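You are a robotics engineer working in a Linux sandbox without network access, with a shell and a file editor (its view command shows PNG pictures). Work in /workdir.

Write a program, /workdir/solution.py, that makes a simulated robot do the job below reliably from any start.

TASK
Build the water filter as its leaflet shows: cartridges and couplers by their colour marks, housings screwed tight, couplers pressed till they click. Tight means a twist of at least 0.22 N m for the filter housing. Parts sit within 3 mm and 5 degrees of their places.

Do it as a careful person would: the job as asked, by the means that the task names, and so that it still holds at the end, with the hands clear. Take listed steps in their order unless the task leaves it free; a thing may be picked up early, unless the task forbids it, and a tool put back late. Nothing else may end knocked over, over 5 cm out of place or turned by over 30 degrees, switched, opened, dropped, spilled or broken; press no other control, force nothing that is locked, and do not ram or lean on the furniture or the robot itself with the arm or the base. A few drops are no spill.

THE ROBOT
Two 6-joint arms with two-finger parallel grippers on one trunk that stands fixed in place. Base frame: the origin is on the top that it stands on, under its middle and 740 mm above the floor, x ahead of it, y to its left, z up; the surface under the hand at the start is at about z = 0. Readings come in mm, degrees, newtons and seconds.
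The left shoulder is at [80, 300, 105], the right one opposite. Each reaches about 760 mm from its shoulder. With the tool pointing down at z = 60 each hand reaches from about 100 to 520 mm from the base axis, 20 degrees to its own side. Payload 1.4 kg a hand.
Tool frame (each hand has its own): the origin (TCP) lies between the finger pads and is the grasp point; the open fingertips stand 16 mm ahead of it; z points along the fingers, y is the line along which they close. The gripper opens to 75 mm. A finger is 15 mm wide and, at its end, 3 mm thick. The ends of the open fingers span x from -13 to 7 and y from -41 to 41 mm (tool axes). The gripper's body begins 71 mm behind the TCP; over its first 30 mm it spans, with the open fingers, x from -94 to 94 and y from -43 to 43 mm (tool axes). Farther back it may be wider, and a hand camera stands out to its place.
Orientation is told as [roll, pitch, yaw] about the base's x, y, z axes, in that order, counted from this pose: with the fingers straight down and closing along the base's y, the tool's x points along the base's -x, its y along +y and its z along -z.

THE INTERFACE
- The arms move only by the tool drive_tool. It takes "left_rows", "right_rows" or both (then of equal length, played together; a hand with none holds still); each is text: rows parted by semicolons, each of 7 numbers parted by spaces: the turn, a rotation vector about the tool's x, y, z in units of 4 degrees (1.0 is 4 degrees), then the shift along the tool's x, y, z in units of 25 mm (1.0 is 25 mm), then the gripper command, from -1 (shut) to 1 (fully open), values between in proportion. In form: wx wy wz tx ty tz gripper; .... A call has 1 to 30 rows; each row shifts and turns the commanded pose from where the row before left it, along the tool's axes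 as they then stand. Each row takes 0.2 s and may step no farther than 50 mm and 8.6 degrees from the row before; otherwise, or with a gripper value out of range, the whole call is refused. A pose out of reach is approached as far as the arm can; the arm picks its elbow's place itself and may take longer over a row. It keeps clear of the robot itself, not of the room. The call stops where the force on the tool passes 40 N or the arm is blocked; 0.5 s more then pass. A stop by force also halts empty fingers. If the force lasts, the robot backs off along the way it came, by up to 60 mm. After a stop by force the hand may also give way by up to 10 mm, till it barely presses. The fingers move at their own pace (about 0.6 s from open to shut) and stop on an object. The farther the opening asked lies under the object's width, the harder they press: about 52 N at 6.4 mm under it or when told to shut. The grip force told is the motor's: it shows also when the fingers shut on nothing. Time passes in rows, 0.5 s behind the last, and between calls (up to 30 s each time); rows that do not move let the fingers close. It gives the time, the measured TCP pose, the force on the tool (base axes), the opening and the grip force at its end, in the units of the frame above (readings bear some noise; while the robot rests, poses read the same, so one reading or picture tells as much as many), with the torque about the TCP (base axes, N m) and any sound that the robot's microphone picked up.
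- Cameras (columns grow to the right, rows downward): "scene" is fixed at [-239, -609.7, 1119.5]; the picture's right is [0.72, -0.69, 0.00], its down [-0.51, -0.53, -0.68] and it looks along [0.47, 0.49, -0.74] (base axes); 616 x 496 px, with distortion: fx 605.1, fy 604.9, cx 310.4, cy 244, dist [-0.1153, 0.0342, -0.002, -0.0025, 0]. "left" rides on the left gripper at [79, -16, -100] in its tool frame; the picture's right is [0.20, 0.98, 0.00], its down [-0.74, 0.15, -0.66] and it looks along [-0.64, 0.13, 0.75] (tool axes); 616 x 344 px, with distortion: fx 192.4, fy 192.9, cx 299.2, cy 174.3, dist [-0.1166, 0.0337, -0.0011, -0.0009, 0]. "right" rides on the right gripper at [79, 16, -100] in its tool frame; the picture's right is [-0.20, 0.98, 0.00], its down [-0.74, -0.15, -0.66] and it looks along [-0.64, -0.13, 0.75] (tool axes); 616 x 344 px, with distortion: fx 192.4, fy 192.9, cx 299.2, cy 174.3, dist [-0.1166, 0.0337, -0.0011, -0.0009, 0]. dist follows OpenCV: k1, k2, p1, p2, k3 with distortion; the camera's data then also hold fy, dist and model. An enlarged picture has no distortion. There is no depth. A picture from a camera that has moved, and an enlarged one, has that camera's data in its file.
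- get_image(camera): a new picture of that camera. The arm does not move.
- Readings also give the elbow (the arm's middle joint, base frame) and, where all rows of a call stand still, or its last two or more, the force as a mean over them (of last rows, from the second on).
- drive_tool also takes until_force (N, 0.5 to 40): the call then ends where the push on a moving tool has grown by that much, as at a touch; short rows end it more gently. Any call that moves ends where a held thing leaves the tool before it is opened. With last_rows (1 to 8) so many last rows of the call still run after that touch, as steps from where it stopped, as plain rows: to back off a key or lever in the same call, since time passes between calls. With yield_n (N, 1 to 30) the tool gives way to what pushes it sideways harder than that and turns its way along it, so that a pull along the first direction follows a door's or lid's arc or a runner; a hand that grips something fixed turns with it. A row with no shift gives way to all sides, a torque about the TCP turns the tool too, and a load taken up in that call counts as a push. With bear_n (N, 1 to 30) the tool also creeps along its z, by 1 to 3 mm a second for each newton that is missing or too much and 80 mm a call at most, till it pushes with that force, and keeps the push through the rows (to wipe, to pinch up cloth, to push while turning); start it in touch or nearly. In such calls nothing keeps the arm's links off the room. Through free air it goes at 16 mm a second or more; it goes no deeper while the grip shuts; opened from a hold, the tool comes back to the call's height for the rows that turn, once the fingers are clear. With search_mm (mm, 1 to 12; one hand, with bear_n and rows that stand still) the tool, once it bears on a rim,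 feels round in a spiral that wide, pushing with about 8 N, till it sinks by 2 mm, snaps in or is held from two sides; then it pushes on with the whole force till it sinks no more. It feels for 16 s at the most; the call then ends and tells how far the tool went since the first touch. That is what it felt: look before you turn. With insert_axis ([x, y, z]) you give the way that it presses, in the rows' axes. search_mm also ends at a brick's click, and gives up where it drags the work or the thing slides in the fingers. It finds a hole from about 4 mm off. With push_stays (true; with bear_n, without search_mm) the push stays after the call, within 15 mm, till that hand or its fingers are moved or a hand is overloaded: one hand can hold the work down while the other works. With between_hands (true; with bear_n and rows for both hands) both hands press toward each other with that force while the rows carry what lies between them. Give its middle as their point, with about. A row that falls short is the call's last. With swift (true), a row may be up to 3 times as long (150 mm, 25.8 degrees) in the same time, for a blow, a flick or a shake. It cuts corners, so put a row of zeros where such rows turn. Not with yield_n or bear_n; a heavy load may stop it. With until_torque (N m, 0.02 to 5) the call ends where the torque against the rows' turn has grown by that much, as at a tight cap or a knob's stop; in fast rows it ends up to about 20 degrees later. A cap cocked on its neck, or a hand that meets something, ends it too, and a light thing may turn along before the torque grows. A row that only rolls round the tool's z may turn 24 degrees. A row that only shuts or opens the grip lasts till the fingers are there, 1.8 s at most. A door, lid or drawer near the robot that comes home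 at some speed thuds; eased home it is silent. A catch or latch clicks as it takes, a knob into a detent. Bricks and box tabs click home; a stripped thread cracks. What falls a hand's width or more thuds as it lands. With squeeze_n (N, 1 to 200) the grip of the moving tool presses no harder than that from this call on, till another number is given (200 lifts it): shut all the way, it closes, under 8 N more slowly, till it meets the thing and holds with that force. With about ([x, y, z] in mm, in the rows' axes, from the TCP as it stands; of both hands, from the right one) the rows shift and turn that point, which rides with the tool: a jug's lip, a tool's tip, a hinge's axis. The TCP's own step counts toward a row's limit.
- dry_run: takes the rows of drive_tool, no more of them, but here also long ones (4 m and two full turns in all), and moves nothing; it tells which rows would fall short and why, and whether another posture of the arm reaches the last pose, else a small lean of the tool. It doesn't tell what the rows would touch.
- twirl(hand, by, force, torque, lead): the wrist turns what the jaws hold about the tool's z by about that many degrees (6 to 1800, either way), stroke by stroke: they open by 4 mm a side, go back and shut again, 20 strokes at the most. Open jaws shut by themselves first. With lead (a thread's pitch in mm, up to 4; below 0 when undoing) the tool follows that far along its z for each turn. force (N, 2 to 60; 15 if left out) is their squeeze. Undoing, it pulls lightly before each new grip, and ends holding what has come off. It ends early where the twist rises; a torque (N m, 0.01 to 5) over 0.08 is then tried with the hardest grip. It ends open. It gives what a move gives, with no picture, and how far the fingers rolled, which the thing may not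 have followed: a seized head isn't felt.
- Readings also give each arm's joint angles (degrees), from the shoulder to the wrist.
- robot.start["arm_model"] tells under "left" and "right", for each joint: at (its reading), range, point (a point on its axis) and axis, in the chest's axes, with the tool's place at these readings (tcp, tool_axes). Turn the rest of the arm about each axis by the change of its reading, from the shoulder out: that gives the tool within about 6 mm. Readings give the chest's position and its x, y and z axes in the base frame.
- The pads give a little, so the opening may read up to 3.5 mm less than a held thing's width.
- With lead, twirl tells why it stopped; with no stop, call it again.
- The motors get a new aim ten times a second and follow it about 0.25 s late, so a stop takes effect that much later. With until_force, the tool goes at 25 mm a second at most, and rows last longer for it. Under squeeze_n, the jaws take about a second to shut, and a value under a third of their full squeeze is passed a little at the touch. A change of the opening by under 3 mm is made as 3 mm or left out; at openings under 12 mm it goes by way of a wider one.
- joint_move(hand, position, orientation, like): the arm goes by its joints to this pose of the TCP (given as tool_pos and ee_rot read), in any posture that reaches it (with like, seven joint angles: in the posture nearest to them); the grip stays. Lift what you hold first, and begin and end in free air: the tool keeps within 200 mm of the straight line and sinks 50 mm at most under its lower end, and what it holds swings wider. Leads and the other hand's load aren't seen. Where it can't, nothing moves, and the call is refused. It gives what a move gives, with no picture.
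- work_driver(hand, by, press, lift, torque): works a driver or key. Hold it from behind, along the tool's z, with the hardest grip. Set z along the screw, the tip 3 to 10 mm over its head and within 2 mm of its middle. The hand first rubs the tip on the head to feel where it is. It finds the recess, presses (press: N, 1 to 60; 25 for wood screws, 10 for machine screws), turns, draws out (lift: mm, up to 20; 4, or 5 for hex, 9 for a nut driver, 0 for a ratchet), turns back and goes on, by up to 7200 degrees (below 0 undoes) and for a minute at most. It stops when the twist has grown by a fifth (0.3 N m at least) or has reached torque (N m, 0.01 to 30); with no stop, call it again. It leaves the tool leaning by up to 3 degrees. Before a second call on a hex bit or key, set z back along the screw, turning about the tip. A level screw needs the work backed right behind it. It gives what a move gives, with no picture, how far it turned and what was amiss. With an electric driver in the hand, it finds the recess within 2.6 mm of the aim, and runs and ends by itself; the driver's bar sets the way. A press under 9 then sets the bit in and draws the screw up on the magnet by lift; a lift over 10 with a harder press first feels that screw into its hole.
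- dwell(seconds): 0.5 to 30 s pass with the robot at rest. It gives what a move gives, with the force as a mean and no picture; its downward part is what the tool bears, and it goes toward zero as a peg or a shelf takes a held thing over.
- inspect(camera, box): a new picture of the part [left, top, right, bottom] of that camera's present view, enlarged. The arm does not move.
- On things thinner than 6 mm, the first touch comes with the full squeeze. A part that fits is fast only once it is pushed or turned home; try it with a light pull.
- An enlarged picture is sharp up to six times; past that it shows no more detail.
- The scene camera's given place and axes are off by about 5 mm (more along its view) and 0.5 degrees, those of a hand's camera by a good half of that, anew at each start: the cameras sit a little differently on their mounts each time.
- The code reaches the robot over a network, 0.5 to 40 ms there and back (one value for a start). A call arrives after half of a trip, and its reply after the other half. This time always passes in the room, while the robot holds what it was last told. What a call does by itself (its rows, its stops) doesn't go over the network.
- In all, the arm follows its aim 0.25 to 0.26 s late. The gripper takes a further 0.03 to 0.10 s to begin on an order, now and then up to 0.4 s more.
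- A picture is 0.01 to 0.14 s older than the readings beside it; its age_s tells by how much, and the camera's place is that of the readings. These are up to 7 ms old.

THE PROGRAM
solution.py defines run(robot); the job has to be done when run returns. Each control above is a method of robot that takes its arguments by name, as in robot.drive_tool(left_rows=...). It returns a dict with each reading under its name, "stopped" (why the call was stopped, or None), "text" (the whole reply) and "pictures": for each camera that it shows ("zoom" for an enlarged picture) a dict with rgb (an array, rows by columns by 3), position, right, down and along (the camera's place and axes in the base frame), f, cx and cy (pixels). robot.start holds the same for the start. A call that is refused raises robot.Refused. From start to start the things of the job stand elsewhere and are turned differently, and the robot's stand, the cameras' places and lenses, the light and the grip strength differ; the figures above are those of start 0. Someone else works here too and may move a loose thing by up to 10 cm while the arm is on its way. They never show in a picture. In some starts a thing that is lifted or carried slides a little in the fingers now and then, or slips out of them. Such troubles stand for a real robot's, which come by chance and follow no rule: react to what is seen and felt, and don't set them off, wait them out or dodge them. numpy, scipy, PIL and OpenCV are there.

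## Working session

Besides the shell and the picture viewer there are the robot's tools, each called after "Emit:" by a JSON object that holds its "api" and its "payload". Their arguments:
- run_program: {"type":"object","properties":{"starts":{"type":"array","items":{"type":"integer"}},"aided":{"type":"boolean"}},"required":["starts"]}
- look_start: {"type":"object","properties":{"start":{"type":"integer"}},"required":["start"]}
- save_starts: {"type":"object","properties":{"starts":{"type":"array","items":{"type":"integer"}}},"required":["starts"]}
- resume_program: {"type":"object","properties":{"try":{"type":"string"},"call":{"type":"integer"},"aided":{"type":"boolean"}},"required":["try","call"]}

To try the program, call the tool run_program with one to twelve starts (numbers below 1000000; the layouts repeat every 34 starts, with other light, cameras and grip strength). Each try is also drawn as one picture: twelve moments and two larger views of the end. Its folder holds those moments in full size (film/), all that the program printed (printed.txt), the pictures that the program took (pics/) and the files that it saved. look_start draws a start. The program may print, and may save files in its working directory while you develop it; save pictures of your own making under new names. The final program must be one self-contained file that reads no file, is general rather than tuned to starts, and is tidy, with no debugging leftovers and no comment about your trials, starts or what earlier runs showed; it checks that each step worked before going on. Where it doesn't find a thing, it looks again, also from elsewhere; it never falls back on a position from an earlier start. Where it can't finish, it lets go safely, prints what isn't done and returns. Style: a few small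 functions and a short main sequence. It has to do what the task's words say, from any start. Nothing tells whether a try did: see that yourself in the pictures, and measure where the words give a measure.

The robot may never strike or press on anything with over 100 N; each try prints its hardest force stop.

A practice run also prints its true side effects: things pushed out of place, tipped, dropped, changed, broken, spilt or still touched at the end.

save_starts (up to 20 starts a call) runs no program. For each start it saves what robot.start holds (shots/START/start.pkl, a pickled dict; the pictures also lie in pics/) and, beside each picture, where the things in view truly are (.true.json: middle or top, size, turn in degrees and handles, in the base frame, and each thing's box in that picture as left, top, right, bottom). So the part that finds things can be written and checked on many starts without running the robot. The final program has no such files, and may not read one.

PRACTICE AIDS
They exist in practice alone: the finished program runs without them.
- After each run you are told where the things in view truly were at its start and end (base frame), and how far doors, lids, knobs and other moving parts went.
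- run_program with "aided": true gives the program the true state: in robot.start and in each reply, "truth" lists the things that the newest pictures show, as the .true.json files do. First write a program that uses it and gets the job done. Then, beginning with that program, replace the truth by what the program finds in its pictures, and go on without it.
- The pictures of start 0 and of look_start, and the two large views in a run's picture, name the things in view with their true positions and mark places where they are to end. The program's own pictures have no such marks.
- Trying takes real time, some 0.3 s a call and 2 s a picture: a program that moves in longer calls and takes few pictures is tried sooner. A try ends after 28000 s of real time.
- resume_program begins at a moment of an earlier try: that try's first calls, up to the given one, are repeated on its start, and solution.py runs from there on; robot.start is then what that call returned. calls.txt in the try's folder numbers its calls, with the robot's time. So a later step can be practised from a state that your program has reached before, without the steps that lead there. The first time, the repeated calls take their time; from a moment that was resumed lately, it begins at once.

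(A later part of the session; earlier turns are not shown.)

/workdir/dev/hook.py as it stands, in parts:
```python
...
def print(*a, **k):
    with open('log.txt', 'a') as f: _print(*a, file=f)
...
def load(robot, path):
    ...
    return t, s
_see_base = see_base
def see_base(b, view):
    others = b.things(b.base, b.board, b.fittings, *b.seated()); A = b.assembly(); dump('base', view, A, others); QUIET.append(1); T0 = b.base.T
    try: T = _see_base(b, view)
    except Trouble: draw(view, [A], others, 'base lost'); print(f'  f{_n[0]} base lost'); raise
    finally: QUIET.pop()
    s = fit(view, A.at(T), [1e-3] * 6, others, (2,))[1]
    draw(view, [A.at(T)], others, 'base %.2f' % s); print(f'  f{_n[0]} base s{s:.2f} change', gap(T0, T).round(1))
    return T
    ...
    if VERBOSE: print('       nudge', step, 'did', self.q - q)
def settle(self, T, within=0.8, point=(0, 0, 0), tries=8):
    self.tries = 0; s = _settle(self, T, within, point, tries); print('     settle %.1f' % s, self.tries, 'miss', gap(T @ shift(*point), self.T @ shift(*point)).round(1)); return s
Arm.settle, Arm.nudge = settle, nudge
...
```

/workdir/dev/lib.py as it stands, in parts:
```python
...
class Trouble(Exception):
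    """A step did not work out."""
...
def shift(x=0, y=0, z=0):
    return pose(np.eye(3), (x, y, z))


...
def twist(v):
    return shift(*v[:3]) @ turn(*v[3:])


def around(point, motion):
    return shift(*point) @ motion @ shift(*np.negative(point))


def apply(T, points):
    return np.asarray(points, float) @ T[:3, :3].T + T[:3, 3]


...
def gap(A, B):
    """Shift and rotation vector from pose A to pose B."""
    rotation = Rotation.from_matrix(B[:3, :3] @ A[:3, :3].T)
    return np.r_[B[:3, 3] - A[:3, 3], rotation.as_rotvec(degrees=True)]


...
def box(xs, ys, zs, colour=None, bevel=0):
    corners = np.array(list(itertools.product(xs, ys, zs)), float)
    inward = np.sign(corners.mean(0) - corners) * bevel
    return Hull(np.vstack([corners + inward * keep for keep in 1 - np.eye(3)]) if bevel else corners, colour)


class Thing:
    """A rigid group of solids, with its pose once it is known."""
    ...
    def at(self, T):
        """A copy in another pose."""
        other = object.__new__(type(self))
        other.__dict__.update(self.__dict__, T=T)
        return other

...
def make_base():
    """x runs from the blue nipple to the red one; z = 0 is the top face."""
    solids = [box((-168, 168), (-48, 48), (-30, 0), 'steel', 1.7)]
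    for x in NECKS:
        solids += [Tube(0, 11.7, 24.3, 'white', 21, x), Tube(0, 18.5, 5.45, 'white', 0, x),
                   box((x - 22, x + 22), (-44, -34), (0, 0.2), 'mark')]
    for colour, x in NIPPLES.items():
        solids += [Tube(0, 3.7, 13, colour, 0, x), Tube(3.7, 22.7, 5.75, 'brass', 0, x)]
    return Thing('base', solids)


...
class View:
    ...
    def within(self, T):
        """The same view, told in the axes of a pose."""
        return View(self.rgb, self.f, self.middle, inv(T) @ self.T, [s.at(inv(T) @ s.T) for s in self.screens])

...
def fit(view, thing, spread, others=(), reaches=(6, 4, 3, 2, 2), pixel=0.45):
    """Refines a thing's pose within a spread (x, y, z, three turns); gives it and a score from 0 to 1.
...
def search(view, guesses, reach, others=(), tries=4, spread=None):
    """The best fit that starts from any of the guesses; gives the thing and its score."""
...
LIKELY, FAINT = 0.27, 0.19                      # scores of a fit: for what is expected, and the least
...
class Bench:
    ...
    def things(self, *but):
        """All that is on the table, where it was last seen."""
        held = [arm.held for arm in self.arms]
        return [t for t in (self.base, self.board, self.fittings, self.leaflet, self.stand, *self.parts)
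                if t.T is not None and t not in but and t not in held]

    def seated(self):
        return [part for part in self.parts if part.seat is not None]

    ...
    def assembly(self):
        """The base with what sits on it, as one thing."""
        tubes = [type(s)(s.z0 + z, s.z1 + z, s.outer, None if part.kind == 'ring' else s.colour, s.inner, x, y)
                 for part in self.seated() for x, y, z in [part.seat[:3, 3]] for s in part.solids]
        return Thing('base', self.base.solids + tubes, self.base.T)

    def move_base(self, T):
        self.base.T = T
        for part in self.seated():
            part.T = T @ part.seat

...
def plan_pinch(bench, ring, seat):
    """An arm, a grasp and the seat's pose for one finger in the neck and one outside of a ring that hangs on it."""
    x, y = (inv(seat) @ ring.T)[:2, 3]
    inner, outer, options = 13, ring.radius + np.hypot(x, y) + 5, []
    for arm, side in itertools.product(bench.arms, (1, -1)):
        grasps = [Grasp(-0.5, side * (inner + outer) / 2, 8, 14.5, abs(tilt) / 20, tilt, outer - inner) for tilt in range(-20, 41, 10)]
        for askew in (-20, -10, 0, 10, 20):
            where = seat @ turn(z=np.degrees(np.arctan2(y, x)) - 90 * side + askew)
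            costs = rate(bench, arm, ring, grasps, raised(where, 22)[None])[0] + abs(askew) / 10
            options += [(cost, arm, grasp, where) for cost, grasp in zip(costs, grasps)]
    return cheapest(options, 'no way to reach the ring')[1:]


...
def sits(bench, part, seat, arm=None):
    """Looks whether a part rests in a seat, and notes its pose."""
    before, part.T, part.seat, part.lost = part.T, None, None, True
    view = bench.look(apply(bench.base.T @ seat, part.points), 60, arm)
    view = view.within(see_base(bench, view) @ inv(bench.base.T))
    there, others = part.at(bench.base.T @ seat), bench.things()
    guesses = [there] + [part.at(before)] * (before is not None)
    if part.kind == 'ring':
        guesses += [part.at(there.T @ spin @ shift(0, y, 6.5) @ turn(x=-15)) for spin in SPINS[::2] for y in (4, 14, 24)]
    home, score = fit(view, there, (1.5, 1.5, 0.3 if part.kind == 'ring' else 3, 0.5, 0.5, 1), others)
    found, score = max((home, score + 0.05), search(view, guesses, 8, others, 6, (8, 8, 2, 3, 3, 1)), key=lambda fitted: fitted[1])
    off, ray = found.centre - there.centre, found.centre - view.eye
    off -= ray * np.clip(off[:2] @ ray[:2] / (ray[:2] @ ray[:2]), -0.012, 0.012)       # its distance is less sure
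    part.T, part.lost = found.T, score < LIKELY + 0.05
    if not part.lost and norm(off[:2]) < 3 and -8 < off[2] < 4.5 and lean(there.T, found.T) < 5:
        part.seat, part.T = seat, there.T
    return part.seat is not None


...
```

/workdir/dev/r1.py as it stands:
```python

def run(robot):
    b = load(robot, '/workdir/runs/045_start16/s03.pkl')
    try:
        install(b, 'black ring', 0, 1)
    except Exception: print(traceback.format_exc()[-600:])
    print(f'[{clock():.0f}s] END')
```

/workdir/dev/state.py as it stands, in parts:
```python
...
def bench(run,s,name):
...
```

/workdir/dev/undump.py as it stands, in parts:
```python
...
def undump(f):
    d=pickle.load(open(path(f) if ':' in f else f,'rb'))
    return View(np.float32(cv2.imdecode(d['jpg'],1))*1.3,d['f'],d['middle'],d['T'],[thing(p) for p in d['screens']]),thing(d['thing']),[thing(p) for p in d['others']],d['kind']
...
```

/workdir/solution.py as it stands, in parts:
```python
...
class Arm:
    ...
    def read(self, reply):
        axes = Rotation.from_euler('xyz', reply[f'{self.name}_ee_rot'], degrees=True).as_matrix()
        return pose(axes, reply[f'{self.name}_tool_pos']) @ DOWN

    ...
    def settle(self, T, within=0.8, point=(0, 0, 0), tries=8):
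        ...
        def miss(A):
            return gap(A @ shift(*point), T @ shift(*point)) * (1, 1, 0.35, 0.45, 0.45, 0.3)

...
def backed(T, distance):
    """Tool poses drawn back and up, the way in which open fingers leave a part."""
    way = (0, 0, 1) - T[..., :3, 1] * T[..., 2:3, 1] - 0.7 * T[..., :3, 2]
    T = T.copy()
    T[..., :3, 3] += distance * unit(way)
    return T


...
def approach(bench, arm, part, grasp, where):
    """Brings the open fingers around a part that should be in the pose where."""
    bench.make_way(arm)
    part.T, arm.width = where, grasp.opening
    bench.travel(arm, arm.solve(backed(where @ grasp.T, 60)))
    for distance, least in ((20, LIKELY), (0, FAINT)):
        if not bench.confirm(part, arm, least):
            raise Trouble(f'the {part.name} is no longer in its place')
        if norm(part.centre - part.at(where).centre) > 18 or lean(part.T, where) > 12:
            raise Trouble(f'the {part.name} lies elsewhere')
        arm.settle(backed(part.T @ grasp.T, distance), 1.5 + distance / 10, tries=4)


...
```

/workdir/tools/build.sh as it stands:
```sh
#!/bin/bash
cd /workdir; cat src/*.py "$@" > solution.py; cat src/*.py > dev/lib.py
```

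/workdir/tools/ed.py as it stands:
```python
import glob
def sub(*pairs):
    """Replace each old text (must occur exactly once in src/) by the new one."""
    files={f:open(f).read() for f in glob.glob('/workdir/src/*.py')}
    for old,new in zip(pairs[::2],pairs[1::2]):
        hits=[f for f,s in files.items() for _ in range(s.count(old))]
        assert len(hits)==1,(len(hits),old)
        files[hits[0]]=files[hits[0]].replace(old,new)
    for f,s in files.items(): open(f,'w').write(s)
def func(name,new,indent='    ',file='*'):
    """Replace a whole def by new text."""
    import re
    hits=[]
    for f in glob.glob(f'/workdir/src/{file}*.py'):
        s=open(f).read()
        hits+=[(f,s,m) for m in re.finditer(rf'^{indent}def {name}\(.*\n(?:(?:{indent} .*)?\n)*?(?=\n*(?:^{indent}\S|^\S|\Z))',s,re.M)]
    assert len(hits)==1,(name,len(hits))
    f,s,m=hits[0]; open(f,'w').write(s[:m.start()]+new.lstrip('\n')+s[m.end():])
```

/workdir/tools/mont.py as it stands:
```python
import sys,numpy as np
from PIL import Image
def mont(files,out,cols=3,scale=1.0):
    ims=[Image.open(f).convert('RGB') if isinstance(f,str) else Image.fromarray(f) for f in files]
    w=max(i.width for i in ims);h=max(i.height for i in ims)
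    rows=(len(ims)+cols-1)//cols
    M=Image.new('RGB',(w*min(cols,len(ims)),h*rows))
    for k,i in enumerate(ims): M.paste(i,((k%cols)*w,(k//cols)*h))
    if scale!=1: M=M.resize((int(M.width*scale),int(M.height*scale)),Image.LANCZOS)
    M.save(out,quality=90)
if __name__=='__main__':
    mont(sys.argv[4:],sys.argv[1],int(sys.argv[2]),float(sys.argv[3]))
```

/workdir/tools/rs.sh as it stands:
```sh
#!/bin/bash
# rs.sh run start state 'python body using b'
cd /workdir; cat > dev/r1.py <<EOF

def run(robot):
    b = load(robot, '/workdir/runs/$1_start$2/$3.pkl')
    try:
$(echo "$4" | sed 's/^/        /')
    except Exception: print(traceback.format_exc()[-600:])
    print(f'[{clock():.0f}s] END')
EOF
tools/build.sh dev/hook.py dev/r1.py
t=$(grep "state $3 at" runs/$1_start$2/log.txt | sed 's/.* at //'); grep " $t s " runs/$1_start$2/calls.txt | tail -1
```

View /workdir/pics/a.jpg

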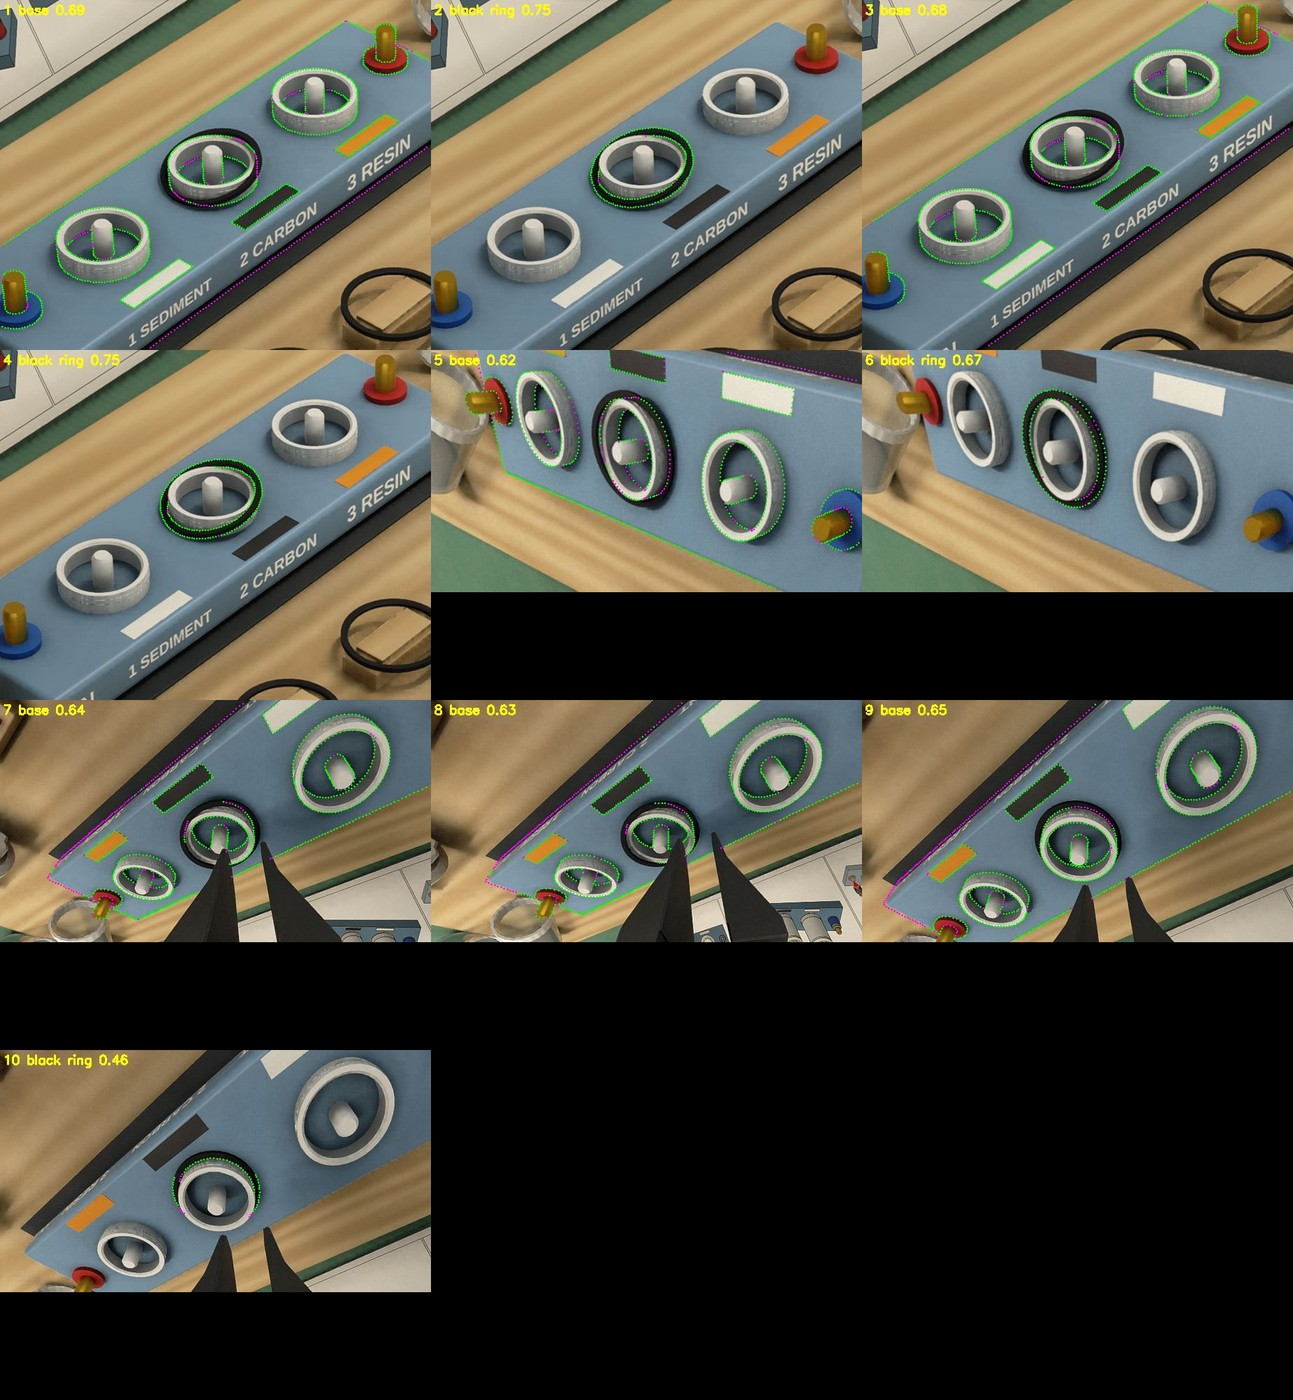

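```bash
cd /workdir && cat > /tmp/a.py <<'E'
import sys; sys.path+=['/workdir/dev']
from undump import *
I=pickle.load(open('/workdir/dev/i44.pkl','rb'))
K=[k for k in I if k[2]=='base' and k[3] and k[4]>.5]; rng=np.random.default_rng(0); K=[K[i] for i in rng.permutation(len(K))[:40]]
D=[undump(k[0]) for k in K]
F=[]
for v,t,o,_ in D:
    F.append(search(v,[t],20,o,spread=(8,8,5,1,1,2))[0])
def score(solid):
    S=[]
    for (v,t,o,_),f in zip(D,F):
        n=Thing('base',[solid]+t.solids[1:],f.T); S.append(fit(v,n,(3,3,3,.5,.5,.5),o,(3,2,2))[1])
    return np.mean(S)
for z in (-24,-25,-26,-27,-28,-29,-30): print(z,'%.3f'%score(box((-168,168),(-48,48),(z,0),'steel',1.7)))
for x,y,bv in ((167,48,1.7),(169,48,1.7),(168,47.3,1.7),(168,48.7,1.7),(168,48,1),(168,48,2.5)): print(x,y,bv,'%.3f'%score(box((-x,x),(-y,y),(-27,0),'steel',bv)))
E
python3 /tmp/a.py
```

```text
-24 0.592
-25 0.598
-26 0.599
-27 0.595
-28 0.582
-29 0.574
-30 0.572
167 48 1.7 0.596
169 48 1.7 0.584
168 47.3 1.7 0.610
168 48.7 1.7 0.548
168 48 1 0.570
168 48 2.5 0.617
```

```bash
cd /workdir && sed -i '/^for z in/,$d' /tmp/a.py && cat >> /tmp/a.py <<'E'
for x,y,z,bv in ((168,48,-26,2.5),(168,48,-26,3.2),(168,47.3,-26,1.7),(168,47.3,-26,2.5),(167.5,47.5,-26,2.2),(167.5,47.5,-25,2.2),(167.5,47.5,-27,2.2),(167,47,-26,1.7),(167.5,47.5,-27,3),(168,48,-27,3.2)): print(x,y,z,bv,'%.3f'%score(box((-x,x),(-y,y),(z,0),'steel',bv)))
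E
python3 /tmp/a.py
```

```text
168 48 -26 2.5 0.615
168 48 -26 3.2 0.619
168 47.3 -26 1.7 0.604
168 47.3 -26 2.5 0.601
167.5 47.5 -26 2.2 0.611
167.5 47.5 -25 2.2 0.602
167.5 47.5 -27 2.2 0.617
167 47 -26 1.7 0.597
167.5 47.5 -27 3 0.612
168 48 -27 3.2 0.623
```

```bash
cd /workdir && python3 - <<'E'
import sys; sys.path+=['tools']
from ed import *
sub("box((-168, 168), (-48, 48), (-30, 0), 'steel', 1.7)","box((-168, 168), (-48, 48), (-27, 0), 'steel', 3)",
"view = view.within(see_base(bench, view) @ inv(bench.base.T))","view = view.within(fit_base(bench, view) @ inv(bench.base.T))",
"""    x, y = (inv(seat) @ ring.T)[:2, 3]
    inner, outer, options = 13, ring.radius + np.hypot(x, y) + 5, []
""","""    x, y, _ = apply(inv(seat) @ ring.T, (0, 0, 30))        # it leans toward its low side
    inner, outer, options = 13, ring.radius + norm((ring.T - seat)[:2, 3]) + 6, []
""")
func('see_base','''
def fit_base(bench, view):
    """The base's pose as a view has it."""
    others = bench.things(bench.base, bench.board, bench.fittings, *bench.seated())
    whole, spread = bench.assembly(), (8, 8, 5, 1, 1, 2)
    starts = search(view, [whole], 12, others, spread=spread)[0], fit(view, whole, spread, others)[0]
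    base, score = max((fit(view, start.at(start.T @ shift(x)), spread, others, (4, 3, 2, 2))
                       for start in starts for x in (-3.5, 0, 3.5)), key=lambda found: found[1])
    if score < LIKELY:
        raise Trouble('the base is no longer in its place')
    return base.T


def see_base(bench, view):
    """The base's pose as a hand's camera sees it, which holds for that hand's posture."""
    T = fit_base(bench, view)
    bench.move_base(around(bench.base.T[:3, 3], twist(gap(bench.base.T, T) * (1, 1, 0, 0, 0, 1))) @ bench.base.T)
    return T
''','')
E
sed -i 's/^_see_base = see_base/_see_base = fit_base/; s/^def see_base(b, view):/def fit_base(b, view):/' dev/hook.py; tools/rs.sh 045 33 s02 "persist(b, lambda b, k: install(b, 'black ring', 0, k + 1), tries=3)"
```

```text
212 387.0 s inspect
```

Emit:
{"api": "resume_program", "payload": {"try": "045_start33", "call": 211}}

```text
start 33: the program ran to its end; ended at 454 s after 37 calls; force stops 0; side effects: none; picture: runs/048_start33/film.png
truly, at the start (base frame, mm): filter base middle [438.0, 223.0, 37.0], turned 90.0 degrees; seal ring middle [224.0, 245.0, 23.0], turned -90.0 degrees; sediment cartridge middle [339.0, 488.0, 57.0], turned 54.0 degrees; seal ring middle [224.0, 160.0, 23.0], turned -90.0 degrees; carbon cartridge middle [557.0, 506.0, 18.0], turned 82.0 degrees; seal ring middle [224.0, 75.0, 23.0], turned -90.0 degrees; filter housing middle [473.0, -102.0, 38.0], turned 155.0 degrees; filter housing middle [315.0, -194.0, 38.0], turned -145.0 degrees; filter housing middle [269.0, -85.0, 74.0], turned -90.0 degrees; inlet coupler middle [203.0, 4.0, 22.0], turned -150.0 degrees; outlet coupler middle [187.0, 391.0, 22.0], turned 132.0 degrees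; water filter board middle [329.0, 160.0, 12.0], turned -90.0 degrees; water filter leaflet middle [599.0, 160.0, 133.0], turned -90.0 degrees; new impeller middle [189.0, -620.0, 13.0], turned -90.0 degrees
truly, at the end (base frame, mm): filter base middle [438.0, 223.0, 37.0], turned 90.0 degrees; seal ring middle [437.0, 223.0, 42.0], turned -90.0 degrees; sediment cartridge middle [339.0, 488.0, 57.0], turned 54.0 degrees; seal ring middle [224.0, 160.0, 23.0], turned -90.0 degrees; carbon cartridge middle [557.0, 506.0, 18.0], turned 82.0 degrees; seal ring middle [224.0, 75.0, 23.0], turned -90.0 degrees; resin cartridge middle [206.0, 474.0, 57.0], turned 179.0 degrees; filter housing middle [421.0, -108.0, 38.0], turned -173.0 degrees; filter housing middle [312.0, -193.0, 38.0], turned 143.0 degrees; filter housing middle [269.0, -85.0, 74.0], turned -90.0 degrees; inlet coupler middle [199.0, 5.0, 21.0], turned 170.0 degrees; outlet coupler middle [182.0, 392.0, 21.0], turned 173.0 degrees; water filter leaflet middle [599.0, 160.0, 133.0], turned -90.0 degrees; water filter board middle [329.0, 160.0, 12.0], turned -90.0 degrees
```

```bash
cd /workdir && cut -c1-170 runs/048_start33/log.txt; for s in 0 1 2 3 5 6; do grep -h "held black ring" runs/044_start$s/log.txt | sed 's/.*opening//' | tr '\n' ' '; echo; done;  for s in 12 13 16 17 33; do grep -h "held black ring" runs/045_start$s/log.txt | sed 's/.*opening//' | tr '\n' ' '; echo; done
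```

```text
[387s cpu1] install black ring x=0 setbacks=1 state s01 at 387.0
[387s cpu1] examine 
  f1 base s0.80 change [ 1.6  2.3 -3.2 -0.1 -0.3  0. ]
  f2 black ring n38 s0.67 at [459.4 213.9  50.1] moved [ 5.3 -0.2  8.1] lean 16.4
    sits black ring False
  f3 base s0.80 change [ 1.6  2.4 -3.3 -0.1 -0.3  0. ]
  f4 black ring n38 s0.68 at [459.  213.3  50.9] moved [ 4.9 -0.7  8.9] lean 16.4
    sits black ring False
  f5 base s0.61 change [-3.1  0.5 -0.2 -0.2  0.2 -0. ]
  f6 black ring n38 s0.51 at [459.9 213.8  49.5] moved [ 5.8 -0.2  7.5] lean 16.6
    sits black ring False
[419s cpu4] tuck_in 
  f7 base s0.62 change [-1.7 -1.5  0.8 -0.4 -0.2  0. ]
     settle 7.7 2 miss [ 0.1  0.4 -2.9 -0.4 -0.  -0.7]
  f8 base s0.61 change [-0.6  1.4  6.1 -0.5 -0.8  0.1]
     settle 3.4 3 miss [ 0.1  0.1  2.9  0.2 -0.   1.5]
   relax tuck_in t=448.6 p [473.8 213.4  57.1] F [-6.5, -1.3, 1.6] M [0.07, -0.18, 0.22] open 9.4 16.0 lead [ 0.07  1.13  0.06 -1.02  0.72 -0.57]
  f9 base s0.67 change [ 1.  -0.1  1.1 -0.6 -0.5  0. ]
  f10 black ring n38 s0.51 at [450.3 214.   40.7] moved [-1.5  0.1 -1.3] lean 6.9
    sits black ring True
[454s] END
 4.0  4.0  4.0  4.0  4.0  4.0  4.0  4.0  4.4  4.4  4.4  4.4 
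 4.0  4.0  4.0  4.0  4.0  4.0  4.0  4.0  4.3  4.3  4.3  4.3 
 3.8  3.8  3.8  3.8  4.2  4.2  4.2  4.2  4.2  4.2  4.2 
 4.2  4.2  4.2  4.2  4.2  4.2  4.2  4.2  4.2  4.2  4.2  3.9  3.9 
 4.2  4.2  4.2  4.2  4.2  4.2  4.2  4.2  4.2  4.2  4.2 
 3.4  3.4  3.4  3.4  3.4  3.4  3.4  3.4  4.2  4.2  4.2  4.2 
 4.2  4.2  4.2  3.1  3.1  3.1  3.1  2.7  2.7  2.7  2.7 
 4.1  4.1  4.1  4.1  4.1  4.1  4.1  4.1  4.1  4.1  4.1  4.1 
 1.6  0.8  0.8  0.8  0.8  3.0  3.0  3.0  3.0  2.9  2.9  2.9  2.9  2.9  1.9  1.9  1.9 
 4.2  4.2  4.2  4.2  4.2  3.8  3.8  3.8  3.8  4.2  4.2  4.2 
 4.6  4.6  4.6  4.6  4.6  4.2  4.2  4.2  4.2  4.0  4.0  4.0  4.0  4.2 
```

```bash
cd /workdir && python3 - <<'E'
import sys; sys.path+=['tools']
from ed import *
sub("def settle(self, T, within=0.8, point=(0, 0, 0), tries=8):","def settle(self, T, within=0.8, point=(0, 0, 0), tries=8, height=0.35):",
"""        Joints stick and slip, so each try moves only those that do more good than harm.\"\"\"""",
"""        An error in height counts with that weight. Joints stick and slip, so each try
        moves only those that do more good than harm.\"\"\"""",
"* (1, 1, 0.35, 0.45, 0.45, 0.3)","* (1, 1, height, 0.45, 0.45, 0.3)",
"        arm.settle(backed(part.T @ grasp.T, distance), 1.5 + distance / 10, tries=4)",
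"        arm.settle(backed(part.T @ grasp.T, distance), 1.8 + distance / 10, tries=5, height=1 if part.kind == 'ring' else 0.5)")
E
sed -i 's/^def settle(self, T, within=0.8, point=(0, 0, 0), tries=8):/def settle(self, T, within=0.8, point=(0, 0, 0), tries=8, height=.35):/; s/_settle(self, T, within, point, tries)/_settle(self, T, within, point, tries, height)/' dev/hook.py; tools/build.sh dev/hook.py; python3 -c "import ast;ast.parse(open('solution.py').read())"
```

```text
(no output)
```

Emit:
{"api": "run_program", "payload": {"starts": [4,8,9,11,14,15,18,19,20,22,24,25]}}

```text
start 4: the program ran to its end; ended at 2155 s after 1193 calls; force stops 0; side effects: none; picture: runs/049_start4/film.png
truly, at the start (base frame, mm): filter base middle [423.0, -47.0, 37.0], turned -75.0 degrees; seal ring middle [274.0, -5.0, 23.0], turned -90.0 degrees; sediment cartridge middle [348.0, 181.0, 57.0], turned -154.0 degrees; seal ring middle [274.0, -90.0, 23.0], turned -90.0 degrees; carbon cartridge middle [452.0, 285.0, 57.0], turned -167.0 degrees; seal ring middle [274.0, -175.0, 23.0], turned -90.0 degrees; resin cartridge middle [215.0, 186.0, 57.0], turned 175.0 degrees; filter housing middle [489.0, -335.0, 74.0], turned -90.0 degrees; filter housing middle [407.0, -415.0, 38.0], turned 119.0 degrees; filter housing middle [318.0, -355.0, 38.0], turned 122.0 degrees; inlet coupler middle [176.0, -221.0, 12.0], turned -134.0 degrees; outlet coupler middle [199.0, 23.0, 14.0], turned -140.0 degrees; water filter board middle [379.0, -90.0, 12.0], turned -90.0 degrees; water filter leaflet middle [649.0, -90.0, 133.0], turned -90.0 degrees
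truly, at the end (base frame, mm): filter base middle [424.0, -46.0, 37.0], turned -75.0 degrees; seal ring middle [403.0, 36.0, 42.0], turned -73.0 degrees; sediment cartridge middle [404.0, 37.0, 88.0], turned -140.0 degrees; seal ring middle [447.0, -128.0, 42.0], turned -22.0 degrees; carbon cartridge middle [426.0, -46.0, 88.0], turned 159.0 degrees; seal ring middle [424.0, -46.0, 42.0], turned -27.0 degrees; resin cartridge middle [448.0, -127.0, 88.0], turned 133.0 degrees; filter housing middle [404.0, 36.0, 108.0], turned -69.0 degrees; filter housing middle [426.0, -46.0, 108.0], turned 165.0 degrees; filter housing middle [449.0, -128.0, 108.0], turned -34.0 degrees; inlet coupler middle [176.0, -221.0, 12.0], turned -134.0 degrees; outlet coupler middle [198.0, 23.0, 14.0], turned -141.0 degrees

start 8: the program ran to its end; ended at 760 s after 392 calls; force stops 0; side effects: none; picture: runs/049_start8/film.png
truly, at the start (base frame, mm): filter base middle [388.0, 118.0, 38.0], turned -89.0 degrees; seal ring middle [256.0, 200.0, 23.0], turned -89.0 degrees; sediment cartridge middle [354.0, 353.0, 57.0], turned 88.0 degrees; seal ring middle [258.0, 115.0, 23.0], turned -89.0 degrees; carbon cartridge middle [404.0, 507.0, 57.0], turned -92.0 degrees; seal ring middle [260.0, 30.0, 23.0], turned -89.0 degrees; resin cartridge middle [200.0, 391.0, 57.0], turned 137.0 degrees; filter housing middle [407.0, -134.0, 38.0], turned 88.0 degrees; filter housing middle [372.0, -246.0, 38.0], turned -163.0 degrees; filter housing middle [309.0, -129.0, 74.0], turned -89.0 degrees; inlet coupler middle [228.0, -88.0, 22.0], turned 53.0 degrees; outlet coupler middle [215.0, 291.0, 22.0], turned -170.0 degrees; water filter board middle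 [363.0, 117.0, 12.0], turned -89.0 degrees; water filter leaflet middle [652.0, 124.0, 133.0], turned -90.0 degrees; new impeller middle [239.0, -670.0, 13.0], turned -90.0 degrees
truly, at the end (base frame, mm): filter base middle [388.0, 118.0, 38.0], turned -89.0 degrees; seal ring middle [256.0, 200.0, 23.0], turned -89.0 degrees; sediment cartridge middle [354.0, 353.0, 57.0], turned 88.0 degrees; seal ring middle [258.0, 115.0, 23.0], turned -89.0 degrees; carbon cartridge middle [404.0, 507.0, 57.0], turned -92.0 degrees; seal ring middle [260.0, 30.0, 23.0], turned -89.0 degrees; resin cartridge middle [200.0, 391.0, 57.0], turned 137.0 degrees; filter housing middle [407.0, -134.0, 38.0], turned 88.0 degrees; filter housing middle [372.0, -246.0, 38.0], turned -163.0 degrees; filter housing middle [309.0, -129.0, 74.0], turned -89.0 degrees; inlet coupler middle [228.0, -88.0, 22.0], turned 53.0 degrees; outlet coupler middle [215.0, 291.0, 22.0], turned -170.0 degrees

start 9: the program ran to its end; ended at 2043 s after 1148 calls; force stops 0; side effects: none; picture: runs/049_start9/film.png
truly, at the start (base frame, mm): filter base middle [373.0, 52.0, 38.0], turned -94.0 degrees; seal ring middle [274.0, 145.0, 23.0], turned -90.0 degrees; sediment cartridge middle [385.0, 338.0, 57.0], turned -113.0 degrees; seal ring middle [274.0, 60.0, 23.0], turned -90.0 degrees; carbon cartridge middle [514.0, 390.0, 57.0], turned -178.0 degrees; seal ring middle [274.0, -25.0, 23.0], turned -90.0 degrees; resin cartridge middle [280.0, 270.0, 57.0], turned -19.0 degrees; filter housing middle [459.0, -197.0, 38.0], turned -73.0 degrees; filter housing middle [340.0, -336.0, 38.0], turned -166.0 degrees; filter housing middle [326.0, -235.0,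 38.0], turned -26.0 degrees; inlet coupler middle [215.0, -119.0, 22.0], turned -130.0 degrees; outlet coupler middle [181.0, 248.0, 12.0], turned 161.0 degrees; water filter board middle [379.0, 60.0, 12.0], turned -90.0 degrees; water filter leaflet middle [649.0, 60.0, 133.0], turned -90.0 degrees
truly, at the end (base frame, mm): filter base middle [373.0, 53.0, 38.0], turned -94.0 degrees; sediment cartridge middle [379.0, 137.0, 89.0], turned -146.0 degrees; seal ring middle [374.0, 52.0, 42.0], turned 59.0 degrees; carbon cartridge middle [373.0, 53.0, 89.0], turned 132.0 degrees; seal ring middle [368.0, -31.0, 42.0], turned 118.0 degrees; resin cartridge middle [368.0, -32.0, 89.0], turned 20.0 degrees; filter housing middle [378.0, 137.0, 108.0], turned 47.0 degrees; filter housing middle [373.0, 53.0, 108.0], turned -57.0 degrees; filter housing middle [367.0, -32.0, 108.0], turned -111.0 degrees; inlet coupler middle [382.0, 200.0, 72.0], turned 96.0 degrees; outlet coupler middle [363.0, -95.0, 72.0], turned 156.0 degrees

start 11: the program ran to its end; ended at 1471 s after 797 calls; force stops 0; side effects: none; picture: runs/049_start11/film.png
truly, at the start (base frame, mm): filter base middle [460.0, 62.0, 37.0], turned -96.0 degrees; seal ring middle [266.0, 135.0, 23.0], turned -90.0 degrees; sediment cartridge middle [417.0, 285.0, 57.0], turned -87.0 degrees; seal ring middle [266.0, 50.0, 23.0], turned -90.0 degrees; carbon cartridge middle [531.0, 324.0, 57.0], turned 42.0 degrees; seal ring middle [266.0, -35.0, 23.0], turned -90.0 degrees; resin cartridge middle [246.0, 282.0, 57.0], turned -155.0 degrees; filter housing middle [488.0, -283.0, 38.0], turned -105.0 degrees; filter housing middle [354.0, -314.0, 38.0], turned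 133.0 degrees; filter housing middle [312.0, -195.0, 74.0], turned -90.0 degrees; inlet coupler middle [283.0, -128.0, 21.0], turned -169.0 degrees; water filter board middle [371.0, 50.0, 12.0], turned -90.0 degrees; water filter leaflet middle [649.0, 10.0, 133.0], turned -90.0 degrees
truly, at the end (base frame, mm): filter base middle [461.0, 61.0, 37.0], turned -96.0 degrees; seal ring middle [462.0, 61.0, 42.0], turned 83.0 degrees; sediment cartridge middle [473.0, 145.0, 88.0], turned -137.0 degrees; seal ring middle [472.0, 145.0, 42.0], turned 85.0 degrees; carbon cartridge middle [463.0, 61.0, 88.0], turned 22.0 degrees; seal ring middle [453.0, -22.0, 42.0], turned 85.0 degrees; resin cartridge middle [454.0, -23.0, 88.0], turned 120.0 degrees; filter housing middle [488.0, -283.0, 38.0], turned -105.0 degrees; filter housing middle [266.0, -406.0, 32.0], turned -70.0 degrees; filter housing middle [463.0, 61.0, 112.0], turned 103.0 degrees; inlet coupler middle [284.0, -128.0, 21.0], turned -169.0 degrees; outlet coupler middle [177.0, 232.0, 11.0], turned -151.0 degrees

start 14: the program ran to its end; ended at 2086 s after 1204 calls; force stops 0; side effects: none; picture: runs/049_start14/film.png
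truly, at the start (base frame, mm): filter base middle [420.0, 46.0, 37.0], turned 83.0 degrees; seal ring middle [274.0, 95.0, 23.0], turned -90.0 degrees; sediment cartridge middle [416.0, 289.0, 57.0], turned 8.0 degrees; seal ring middle [274.0, 10.0, 23.0], turned -90.0 degrees; carbon cartridge middle [488.0, 400.0, 57.0], turned 124.0 degrees; seal ring middle [274.0, -75.0, 23.0], turned -90.0 degrees; resin cartridge middle [322.0, 303.0, 57.0], turned 147.0 degrees; filter housing middle [469.0, -198.0, 37.0], turned 62.0 degrees; filter housing middle [380.0, -351.0, 38.0], turned -144.0 degrees; filter housing middle [481.0, -281.0, 38.0], turned 62.0 degrees; inlet coupler middle [181.0, -100.0, 12.0], turned -146.0 degrees; outlet coupler middle [307.0, 161.0, 21.0], turned -56.0 degrees; water filter board middle [379.0, 10.0, 12.0], turned -90.0 degrees; water filter leaflet middle [649.0, 10.0, 133.0], turned -90.0 degrees
truly, at the end (base frame, mm): filter base middle [420.0, 46.0, 37.0], turned 82.0 degrees; seal ring middle [420.0, 46.0, 42.0], turned 68.0 degrees; sediment cartridge middle [408.0, -38.0, 88.0], turned -18.0 degrees; seal ring middle [432.0, 131.0, 41.0], turned 82.0 degrees; carbon cartridge middle [420.0, 47.0, 88.0], turned 76.0 degrees; seal ring middle [410.0, -37.0, 42.0], turned 112.0 degrees; resin cartridge middle [431.0, 131.0, 87.0], turned 126.0 degrees; filter housing middle [420.0, 47.0, 108.0], turned -179.0 degrees; filter housing middle [409.0, -37.0, 108.0], turned -31.0 degrees; filter housing middle [431.0, 131.0, 107.0], turned 8.0 degrees; inlet coupler middle [401.0, -100.0, 72.0], turned 31.0 degrees; outlet coupler middle [439.0, 193.0, 70.0], turned 150.0 degrees

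start 15: the program ran to its end; ended at 1770 s after 1054 calls; force stops 0; side effects: none; picture: runs/049_start15/film.png
truly, at the start (base frame, mm): filter base middle [404.0, -25.0, 38.0], turned -91.0 degrees; seal ring middle [274.0, 95.0, 23.0], turned -90.0 degrees; sediment cartridge middle [363.0, 242.0, 57.0], turned 58.0 degrees; seal ring middle [274.0, 10.0, 23.0], turned -90.0 degrees; carbon cartridge middle [463.0, 347.0, 57.0], turned -56.0 degrees; seal ring middle [274.0, -75.0, 23.0], turned -90.0 degrees; resin cartridge middle [220.0, 214.0, 57.0], turned 128.0 degrees; filter housing middle [438.0, -237.0, 38.0], turned 3.0 degrees; filter housing middle [337.0, -363.0, 38.0], turned -164.0 degrees; filter housing middle [299.0, -274.0, 38.0], turned 173.0 degrees; inlet coupler middle [172.0, -225.0, 12.0], turned -172.0 degrees; outlet coupler middle [274.0, 180.0, 36.0], turned -90.0 degrees; water filter board middle [379.0, 10.0, 12.0], turned -90.0 degrees; water filter leaflet middle [649.0, 10.0, 133.0], turned -90.0 degrees
truly, at the end (base frame, mm): filter base middle [404.0, -25.0, 38.0], turned -90.0 degrees; sediment cartridge middle [404.0, 60.0, 89.0], turned 38.0 degrees; seal ring middle [404.0, -109.0, 42.0], turned 116.0 degrees; carbon cartridge middle [403.0, -25.0, 89.0], turned -102.0 degrees; resin cartridge middle [402.0, -110.0, 89.0], turned 82.0 degrees; filter housing middle [403.0, -110.0, 108.0], turned -173.0 degrees; filter housing middle [404.0, -25.0, 108.0], turned -68.0 degrees; filter housing middle [404.0, 60.0, 108.0], turned 161.0 degrees; inlet coupler middle [405.0, 123.0, 72.0], turned 21.0 degrees; outlet coupler middle [402.0, -173.0, 72.0], turned -121.0 degrees

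start 18: the program ran to its end; ended at 1957 s after 1133 calls; force stops 0; side effects: none; picture: runs/049_start18/film.png
truly, at the start (base frame, mm): filter base middle [384.0, 111.0, 38.0], turned -97.0 degrees; seal ring middle [250.0, 185.0, 23.0], turned -91.0 degrees; sediment cartridge middle [339.0, 335.0, 57.0], turned 125.0 degrees; seal ring middle [248.0, 100.0, 23.0], turned -91.0 degrees; carbon cartridge middle [475.0, 467.0, 57.0], turned 8.0 degrees; seal ring middle [246.0, 15.0, 23.0], turned -91.0 degrees; resin cartridge middle [242.0, 330.0, 57.0], turned -136.0 degrees; filter housing middle [458.0, -149.0, 74.0], turned -91.0 degrees; filter housing middle [305.0, -226.0, 38.0], turned 154.0 degrees; filter housing middle [288.0, -146.0, 74.0], turned -91.0 degrees; inlet coupler middle [219.0, -97.0, 22.0], turned 41.0 degrees; outlet coupler middle [157.0, 263.0, 12.0], turned -146.0 degrees; water filter board middle [353.0, 98.0, 12.0], turned -91.0 degrees; water filter leaflet middle [645.0, 123.0, 133.0], turned -90.0 degrees; new impeller middle [239.0, -670.0, 13.0], turned -90.0 degrees
truly, at the end (base frame, mm): filter base middle [384.0, 111.0, 38.0], turned -97.0 degrees; seal ring middle [385.0, 112.0, 42.0], turned -131.0 degrees; sediment cartridge middle [395.0, 195.0, 89.0], turned 102.0 degrees; seal ring middle [396.0, 196.0, 42.0], turned -100.0 degrees; carbon cartridge middle [384.0, 111.0, 89.0], turned -60.0 degrees; seal ring middle [373.0, 27.0, 42.0], turned 59.0 degrees; resin cartridge middle [373.0, 28.0, 89.0], turned 142.0 degrees; filter housing middle [395.0, 196.0, 108.0], turned -107.0 degrees; filter housing middle [373.0, 27.0, 108.0], turned -175.0 degrees; filter housing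 middle [384.0, 111.0, 108.0], turned -74.0 degrees; inlet coupler middle [403.0, 258.0, 72.0], turned 142.0 degrees; outlet coupler middle [365.0, -35.0, 72.0], turned 116.0 degrees

start 19: the program ran to its end; ended at 1642 s after 988 calls; force stops 0; side effects: none; picture: runs/049_start19/film.png
truly, at the start (base frame, mm): filter base middle [404.0, 60.0, 38.0], turned -90.0 degrees; seal ring middle [274.0, 145.0, 23.0], turned -90.0 degrees; sediment cartridge middle [417.0, 350.0, 57.0], turned 48.0 degrees; seal ring middle [274.0, 60.0, 23.0], turned -90.0 degrees; carbon cartridge middle [481.0, 443.0, 57.0], turned -4.0 degrees; seal ring middle [274.0, -25.0, 23.0], turned -90.0 degrees; resin cartridge middle [265.0, 355.0, 57.0], turned -35.0 degrees; filter housing middle [532.0, -220.0, 38.0], turned -85.0 degrees; filter housing middle [356.0, -292.0, 38.0], turned 129.0 degrees; filter housing middle [319.0, -185.0, 74.0], turned -90.0 degrees; inlet coupler middle [258.0, -98.0, 22.0], turned 43.0 degrees; outlet coupler middle [299.0, 232.0, 22.0], turned -1.0 degrees; water filter board middle [379.0, 60.0, 12.0], turned -90.0 degrees; water filter leaflet middle [649.0, 60.0, 133.0], turned -90.0 degrees
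truly, at the end (base frame, mm): filter base middle [404.0, 60.0, 38.0], turned -90.0 degrees; seal ring middle [405.0, 60.0, 42.0], turned -136.0 degrees; sediment cartridge middle [404.0, 146.0, 89.0], turned 18.0 degrees; carbon cartridge middle [405.0, 60.0, 89.0], turned -51.0 degrees; seal ring middle [405.0, -24.0, 42.0], turned -27.0 degrees; resin cartridge middle [404.0, -25.0, 89.0], turned -80.0 degrees; filter housing middle [404.0, -25.0, 108.0], turned -84.0 degrees; filter housing middle [404.0, 145.0, 108.0], turned -3.0 degrees; filter housing middle [404.0, 60.0, 108.0], turned -81.0 degrees; inlet coupler middle [404.0, 208.0, 72.0], turned 125.0 degrees; outlet coupler middle [404.0, -88.0, 72.0], turned -140.0 degrees

start 20: the program ran to its end; ended at 1897 s after 1070 calls; force stops 0; side effects: none; picture: runs/049_start20/film.png
truly, at the start (base frame, mm): filter base middle [404.0, 110.0, 38.0], turned -90.0 degrees; seal ring middle [274.0, 195.0, 23.0], turned -90.0 degrees; sediment cartridge middle [462.0, 346.0, 57.0], turned -108.0 degrees; seal ring middle [274.0, 110.0, 23.0], turned -90.0 degrees; carbon cartridge middle [487.0, 461.0, 57.0], turned -45.0 degrees; seal ring middle [274.0, 25.0, 23.0], turned -90.0 degrees; resin cartridge middle [327.0, 342.0, 57.0], turned -40.0 degrees; filter housing middle [503.0, -152.0, 38.0], turned 91.0 degrees; filter housing middle [342.0, -283.0, 37.0], turned -85.0 degrees; filter housing middle [288.0, -146.0, 38.0], turned -121.0 degrees; inlet coupler middle [224.0, -69.0, 22.0], turned -178.0 degrees; outlet coupler middle [230.0, 255.0, 22.0], turned 60.0 degrees; water filter board middle [379.0, 110.0, 12.0], turned -90.0 degrees; water filter leaflet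 middle [649.0, 114.0, 133.0], turned -90.0 degrees
truly, at the end (base frame, mm): filter base middle [404.0, 110.0, 38.0], turned -90.0 degrees; seal ring middle [405.0, 110.0, 42.0], turned 73.0 degrees; sediment cartridge middle [405.0, 195.0, 89.0], turned -123.0 degrees; seal ring middle [405.0, 194.0, 42.0], turned 60.0 degrees; carbon cartridge middle [404.0, 111.0, 89.0], turned -102.0 degrees; seal ring middle [405.0, 24.0, 42.0], turned 60.0 degrees; resin cartridge middle [404.0, 25.0, 89.0], turned -101.0 degrees; filter housing middle [404.0, 110.0, 108.0], turned 128.0 degrees; filter housing middle [404.0, 25.0, 108.0], turned -22.0 degrees; filter housing middle [404.0, 195.0, 108.0], turned -74.0 degrees; inlet coupler middle [404.0, 258.0, 72.0], turned 170.0 degrees; outlet coupler middle [404.0, -38.0, 72.0], turned -135.0 degrees

start 22: the program ran to its end; ended at 2254 s after 1244 calls; force stops 0; side effects: none; picture: runs/049_start22/film.png
truly, at the start (base frame, mm): filter base middle [408.0, 15.0, 38.0], turned -110.0 degrees; seal ring middle [262.0, 79.0, 23.0], turned -91.0 degrees; sediment cartridge middle [384.0, 312.0, 57.0], turned -53.0 degrees; seal ring middle [261.0, -6.0, 23.0], turned -91.0 degrees; carbon cartridge middle [442.0, 376.0, 57.0], turned 80.0 degrees; seal ring middle [260.0, -90.0, 23.0], turned -91.0 degrees; resin cartridge middle [231.0, 305.0, 57.0], turned 64.0 degrees; filter housing middle [537.0, -261.0, 37.0], turned -4.0 degrees; filter housing middle [413.0, -343.0, 38.0], turned -177.0 degrees; filter housing middle [307.0, -286.0, 38.0], turned 102.0 degrees; inlet coupler middle [249.0, -225.0, 22.0], turned 60.0 degrees; outlet coupler middle [177.0, 184.0, 11.0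], turned -161.0 degrees; water filter board middle [366.0, -7.0, 12.0], turned -91.0 degrees; water filter leaflet middle [649.0, 10.0, 133.0], turned -90.0 degrees
truly, at the end (base frame, mm): filter base middle [408.0, 15.0, 38.0], turned -110.0 degrees; sediment cartridge middle [436.0, 95.0, 89.0], turned -117.0 degrees; seal ring middle [379.0, -64.0, 42.0], turned 136.0 degrees; carbon cartridge middle [408.0, 16.0, 89.0], turned 33.0 degrees; resin cartridge middle [378.0, -64.0, 89.0], turned 0.0 degrees; filter housing middle [378.0, -64.0, 108.0], turned -102.0 degrees; filter housing middle [408.0, 15.0, 108.0], turned 86.0 degrees; filter housing middle [437.0, 95.0, 108.0], turned -173.0 degrees; inlet coupler middle [458.0, 155.0, 72.0], turned 154.0 degrees; outlet coupler middle [357.0, -124.0, 72.0], turned -134.0 degrees

start 24: the program ran to its end; ended at 1852 s after 1074 calls; force stops 0; side effects: none; picture: runs/049_start24/film.png
truly, at the start (base frame, mm): filter base middle [404.0, 110.0, 38.0], turned -90.0 degrees; seal ring middle [274.0, 195.0, 23.0], turned -90.0 degrees; sediment cartridge middle [411.0, 339.0, 57.0], turned 17.0 degrees; seal ring middle [274.0, 110.0, 23.0], turned -90.0 degrees; carbon cartridge middle [531.0, 403.0, 57.0], turned -93.0 degrees; seal ring middle [274.0, 25.0, 23.0], turned -90.0 degrees; resin cartridge middle [224.0, 322.0, 57.0], turned 105.0 degrees; filter housing middle [434.0, -126.0, 38.0], turned -91.0 degrees; filter housing middle [362.0, -223.0, 38.0], turned -149.0 degrees; filter housing middle [319.0, -135.0, 74.0], turned -90.0 degrees; inlet coupler middle [302.0, -55.0, 22.0], turned -156.0 degrees; outlet coupler middle [257.0, 262.0, 22.0],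 turned 109.0 degrees; water filter board middle [379.0, 110.0, 12.0], turned -90.0 degrees; water filter leaflet middle [649.0, 110.0, 133.0], turned -90.0 degrees; new impeller middle [239.0, -670.0, 13.0], turned -90.0 degrees
truly, at the end (base frame, mm): filter base middle [404.0, 110.0, 38.0], turned -90.0 degrees; seal ring middle [405.0, 25.0, 42.0], turned 75.0 degrees; sediment cartridge middle [405.0, 195.0, 89.0], turned -14.0 degrees; seal ring middle [405.0, 110.0, 42.0], turned 76.0 degrees; carbon cartridge middle [405.0, 111.0, 89.0], turned -107.0 degrees; resin cartridge middle [404.0, 25.0, 89.0], turned 66.0 degrees; filter housing middle [404.0, 25.0, 108.0], turned 3.0 degrees; filter housing middle [404.0, 195.0, 108.0], turned -68.0 degrees; filter housing middle [404.0, 110.0, 108.0], turned -66.0 degrees; inlet coupler middle [404.0, 258.0, 72.0], turned 146.0 degrees; outlet coupler middle [404.0, -38.0, 72.0], turned -139.0 degrees

start 25: the program ran to its end; ended at 2024 s after 1179 calls; force stops 0; side effects: none; picture: runs/049_start25/film.png
truly, at the start (base frame, mm): filter base middle [404.0, 160.0, 38.0], turned -90.0 degrees; seal ring middle [274.0, 245.0, 23.0], turned -90.0 degrees; sediment cartridge middle [420.0, 416.0, 57.0], turned -159.0 degrees; seal ring middle [274.0, 160.0, 23.0], turned -90.0 degrees; carbon cartridge middle [437.0, 540.0, 57.0], turned 9.0 degrees; seal ring middle [274.0, 75.0, 23.0], turned -90.0 degrees; resin cartridge middle [267.0, 437.0, 57.0], turned -138.0 degrees; filter housing middle [489.0, -85.0, 74.0], turned -90.0 degrees; filter housing middle [344.0, -176.0, 38.0], turned -150.0 degrees; filter housing middle [307.0, -53.0, 38.0], turned 23.0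 degrees; inlet coupler middle [182.0, 82.0, 12.0], turned 175.0 degrees; outlet coupler middle [174.0, 327.0, 12.0], turned -163.0 degrees; water filter board middle [379.0, 160.0, 12.0], turned -90.0 degrees; water filter leaflet middle [649.0, 160.0, 133.0], turned -90.0 degrees; new impeller middle [239.0, -620.0, 13.0], turned -90.0 degrees
truly, at the end (base frame, mm): filter base middle [404.0, 160.0, 38.0], turned -90.0 degrees; seal ring middle [403.0, 160.0, 42.0], turned 91.0 degrees; sediment cartridge middle [404.0, 246.0, 89.0], turned -174.0 degrees; seal ring middle [405.0, 245.0, 42.0], turned 91.0 degrees; carbon cartridge middle [404.0, 160.0, 89.0], turned -44.0 degrees; seal ring middle [404.0, 75.0, 42.0], turned 76.0 degrees; resin cartridge middle [403.0, 75.0, 89.0], turned 163.0 degrees; filter housing middle [404.0, 160.0, 108.0], turned -98.0 degrees; filter housing middle [404.0, 245.0, 108.0], turned -163.0 degrees; filter housing middle [403.0, 75.0, 108.0], turned -168.0 degrees; inlet coupler middle [404.0, 308.0, 72.0], turned 8.0 degrees; outlet coupler middle [403.0, 12.0, 72.0], turned 175.0 degrees
```

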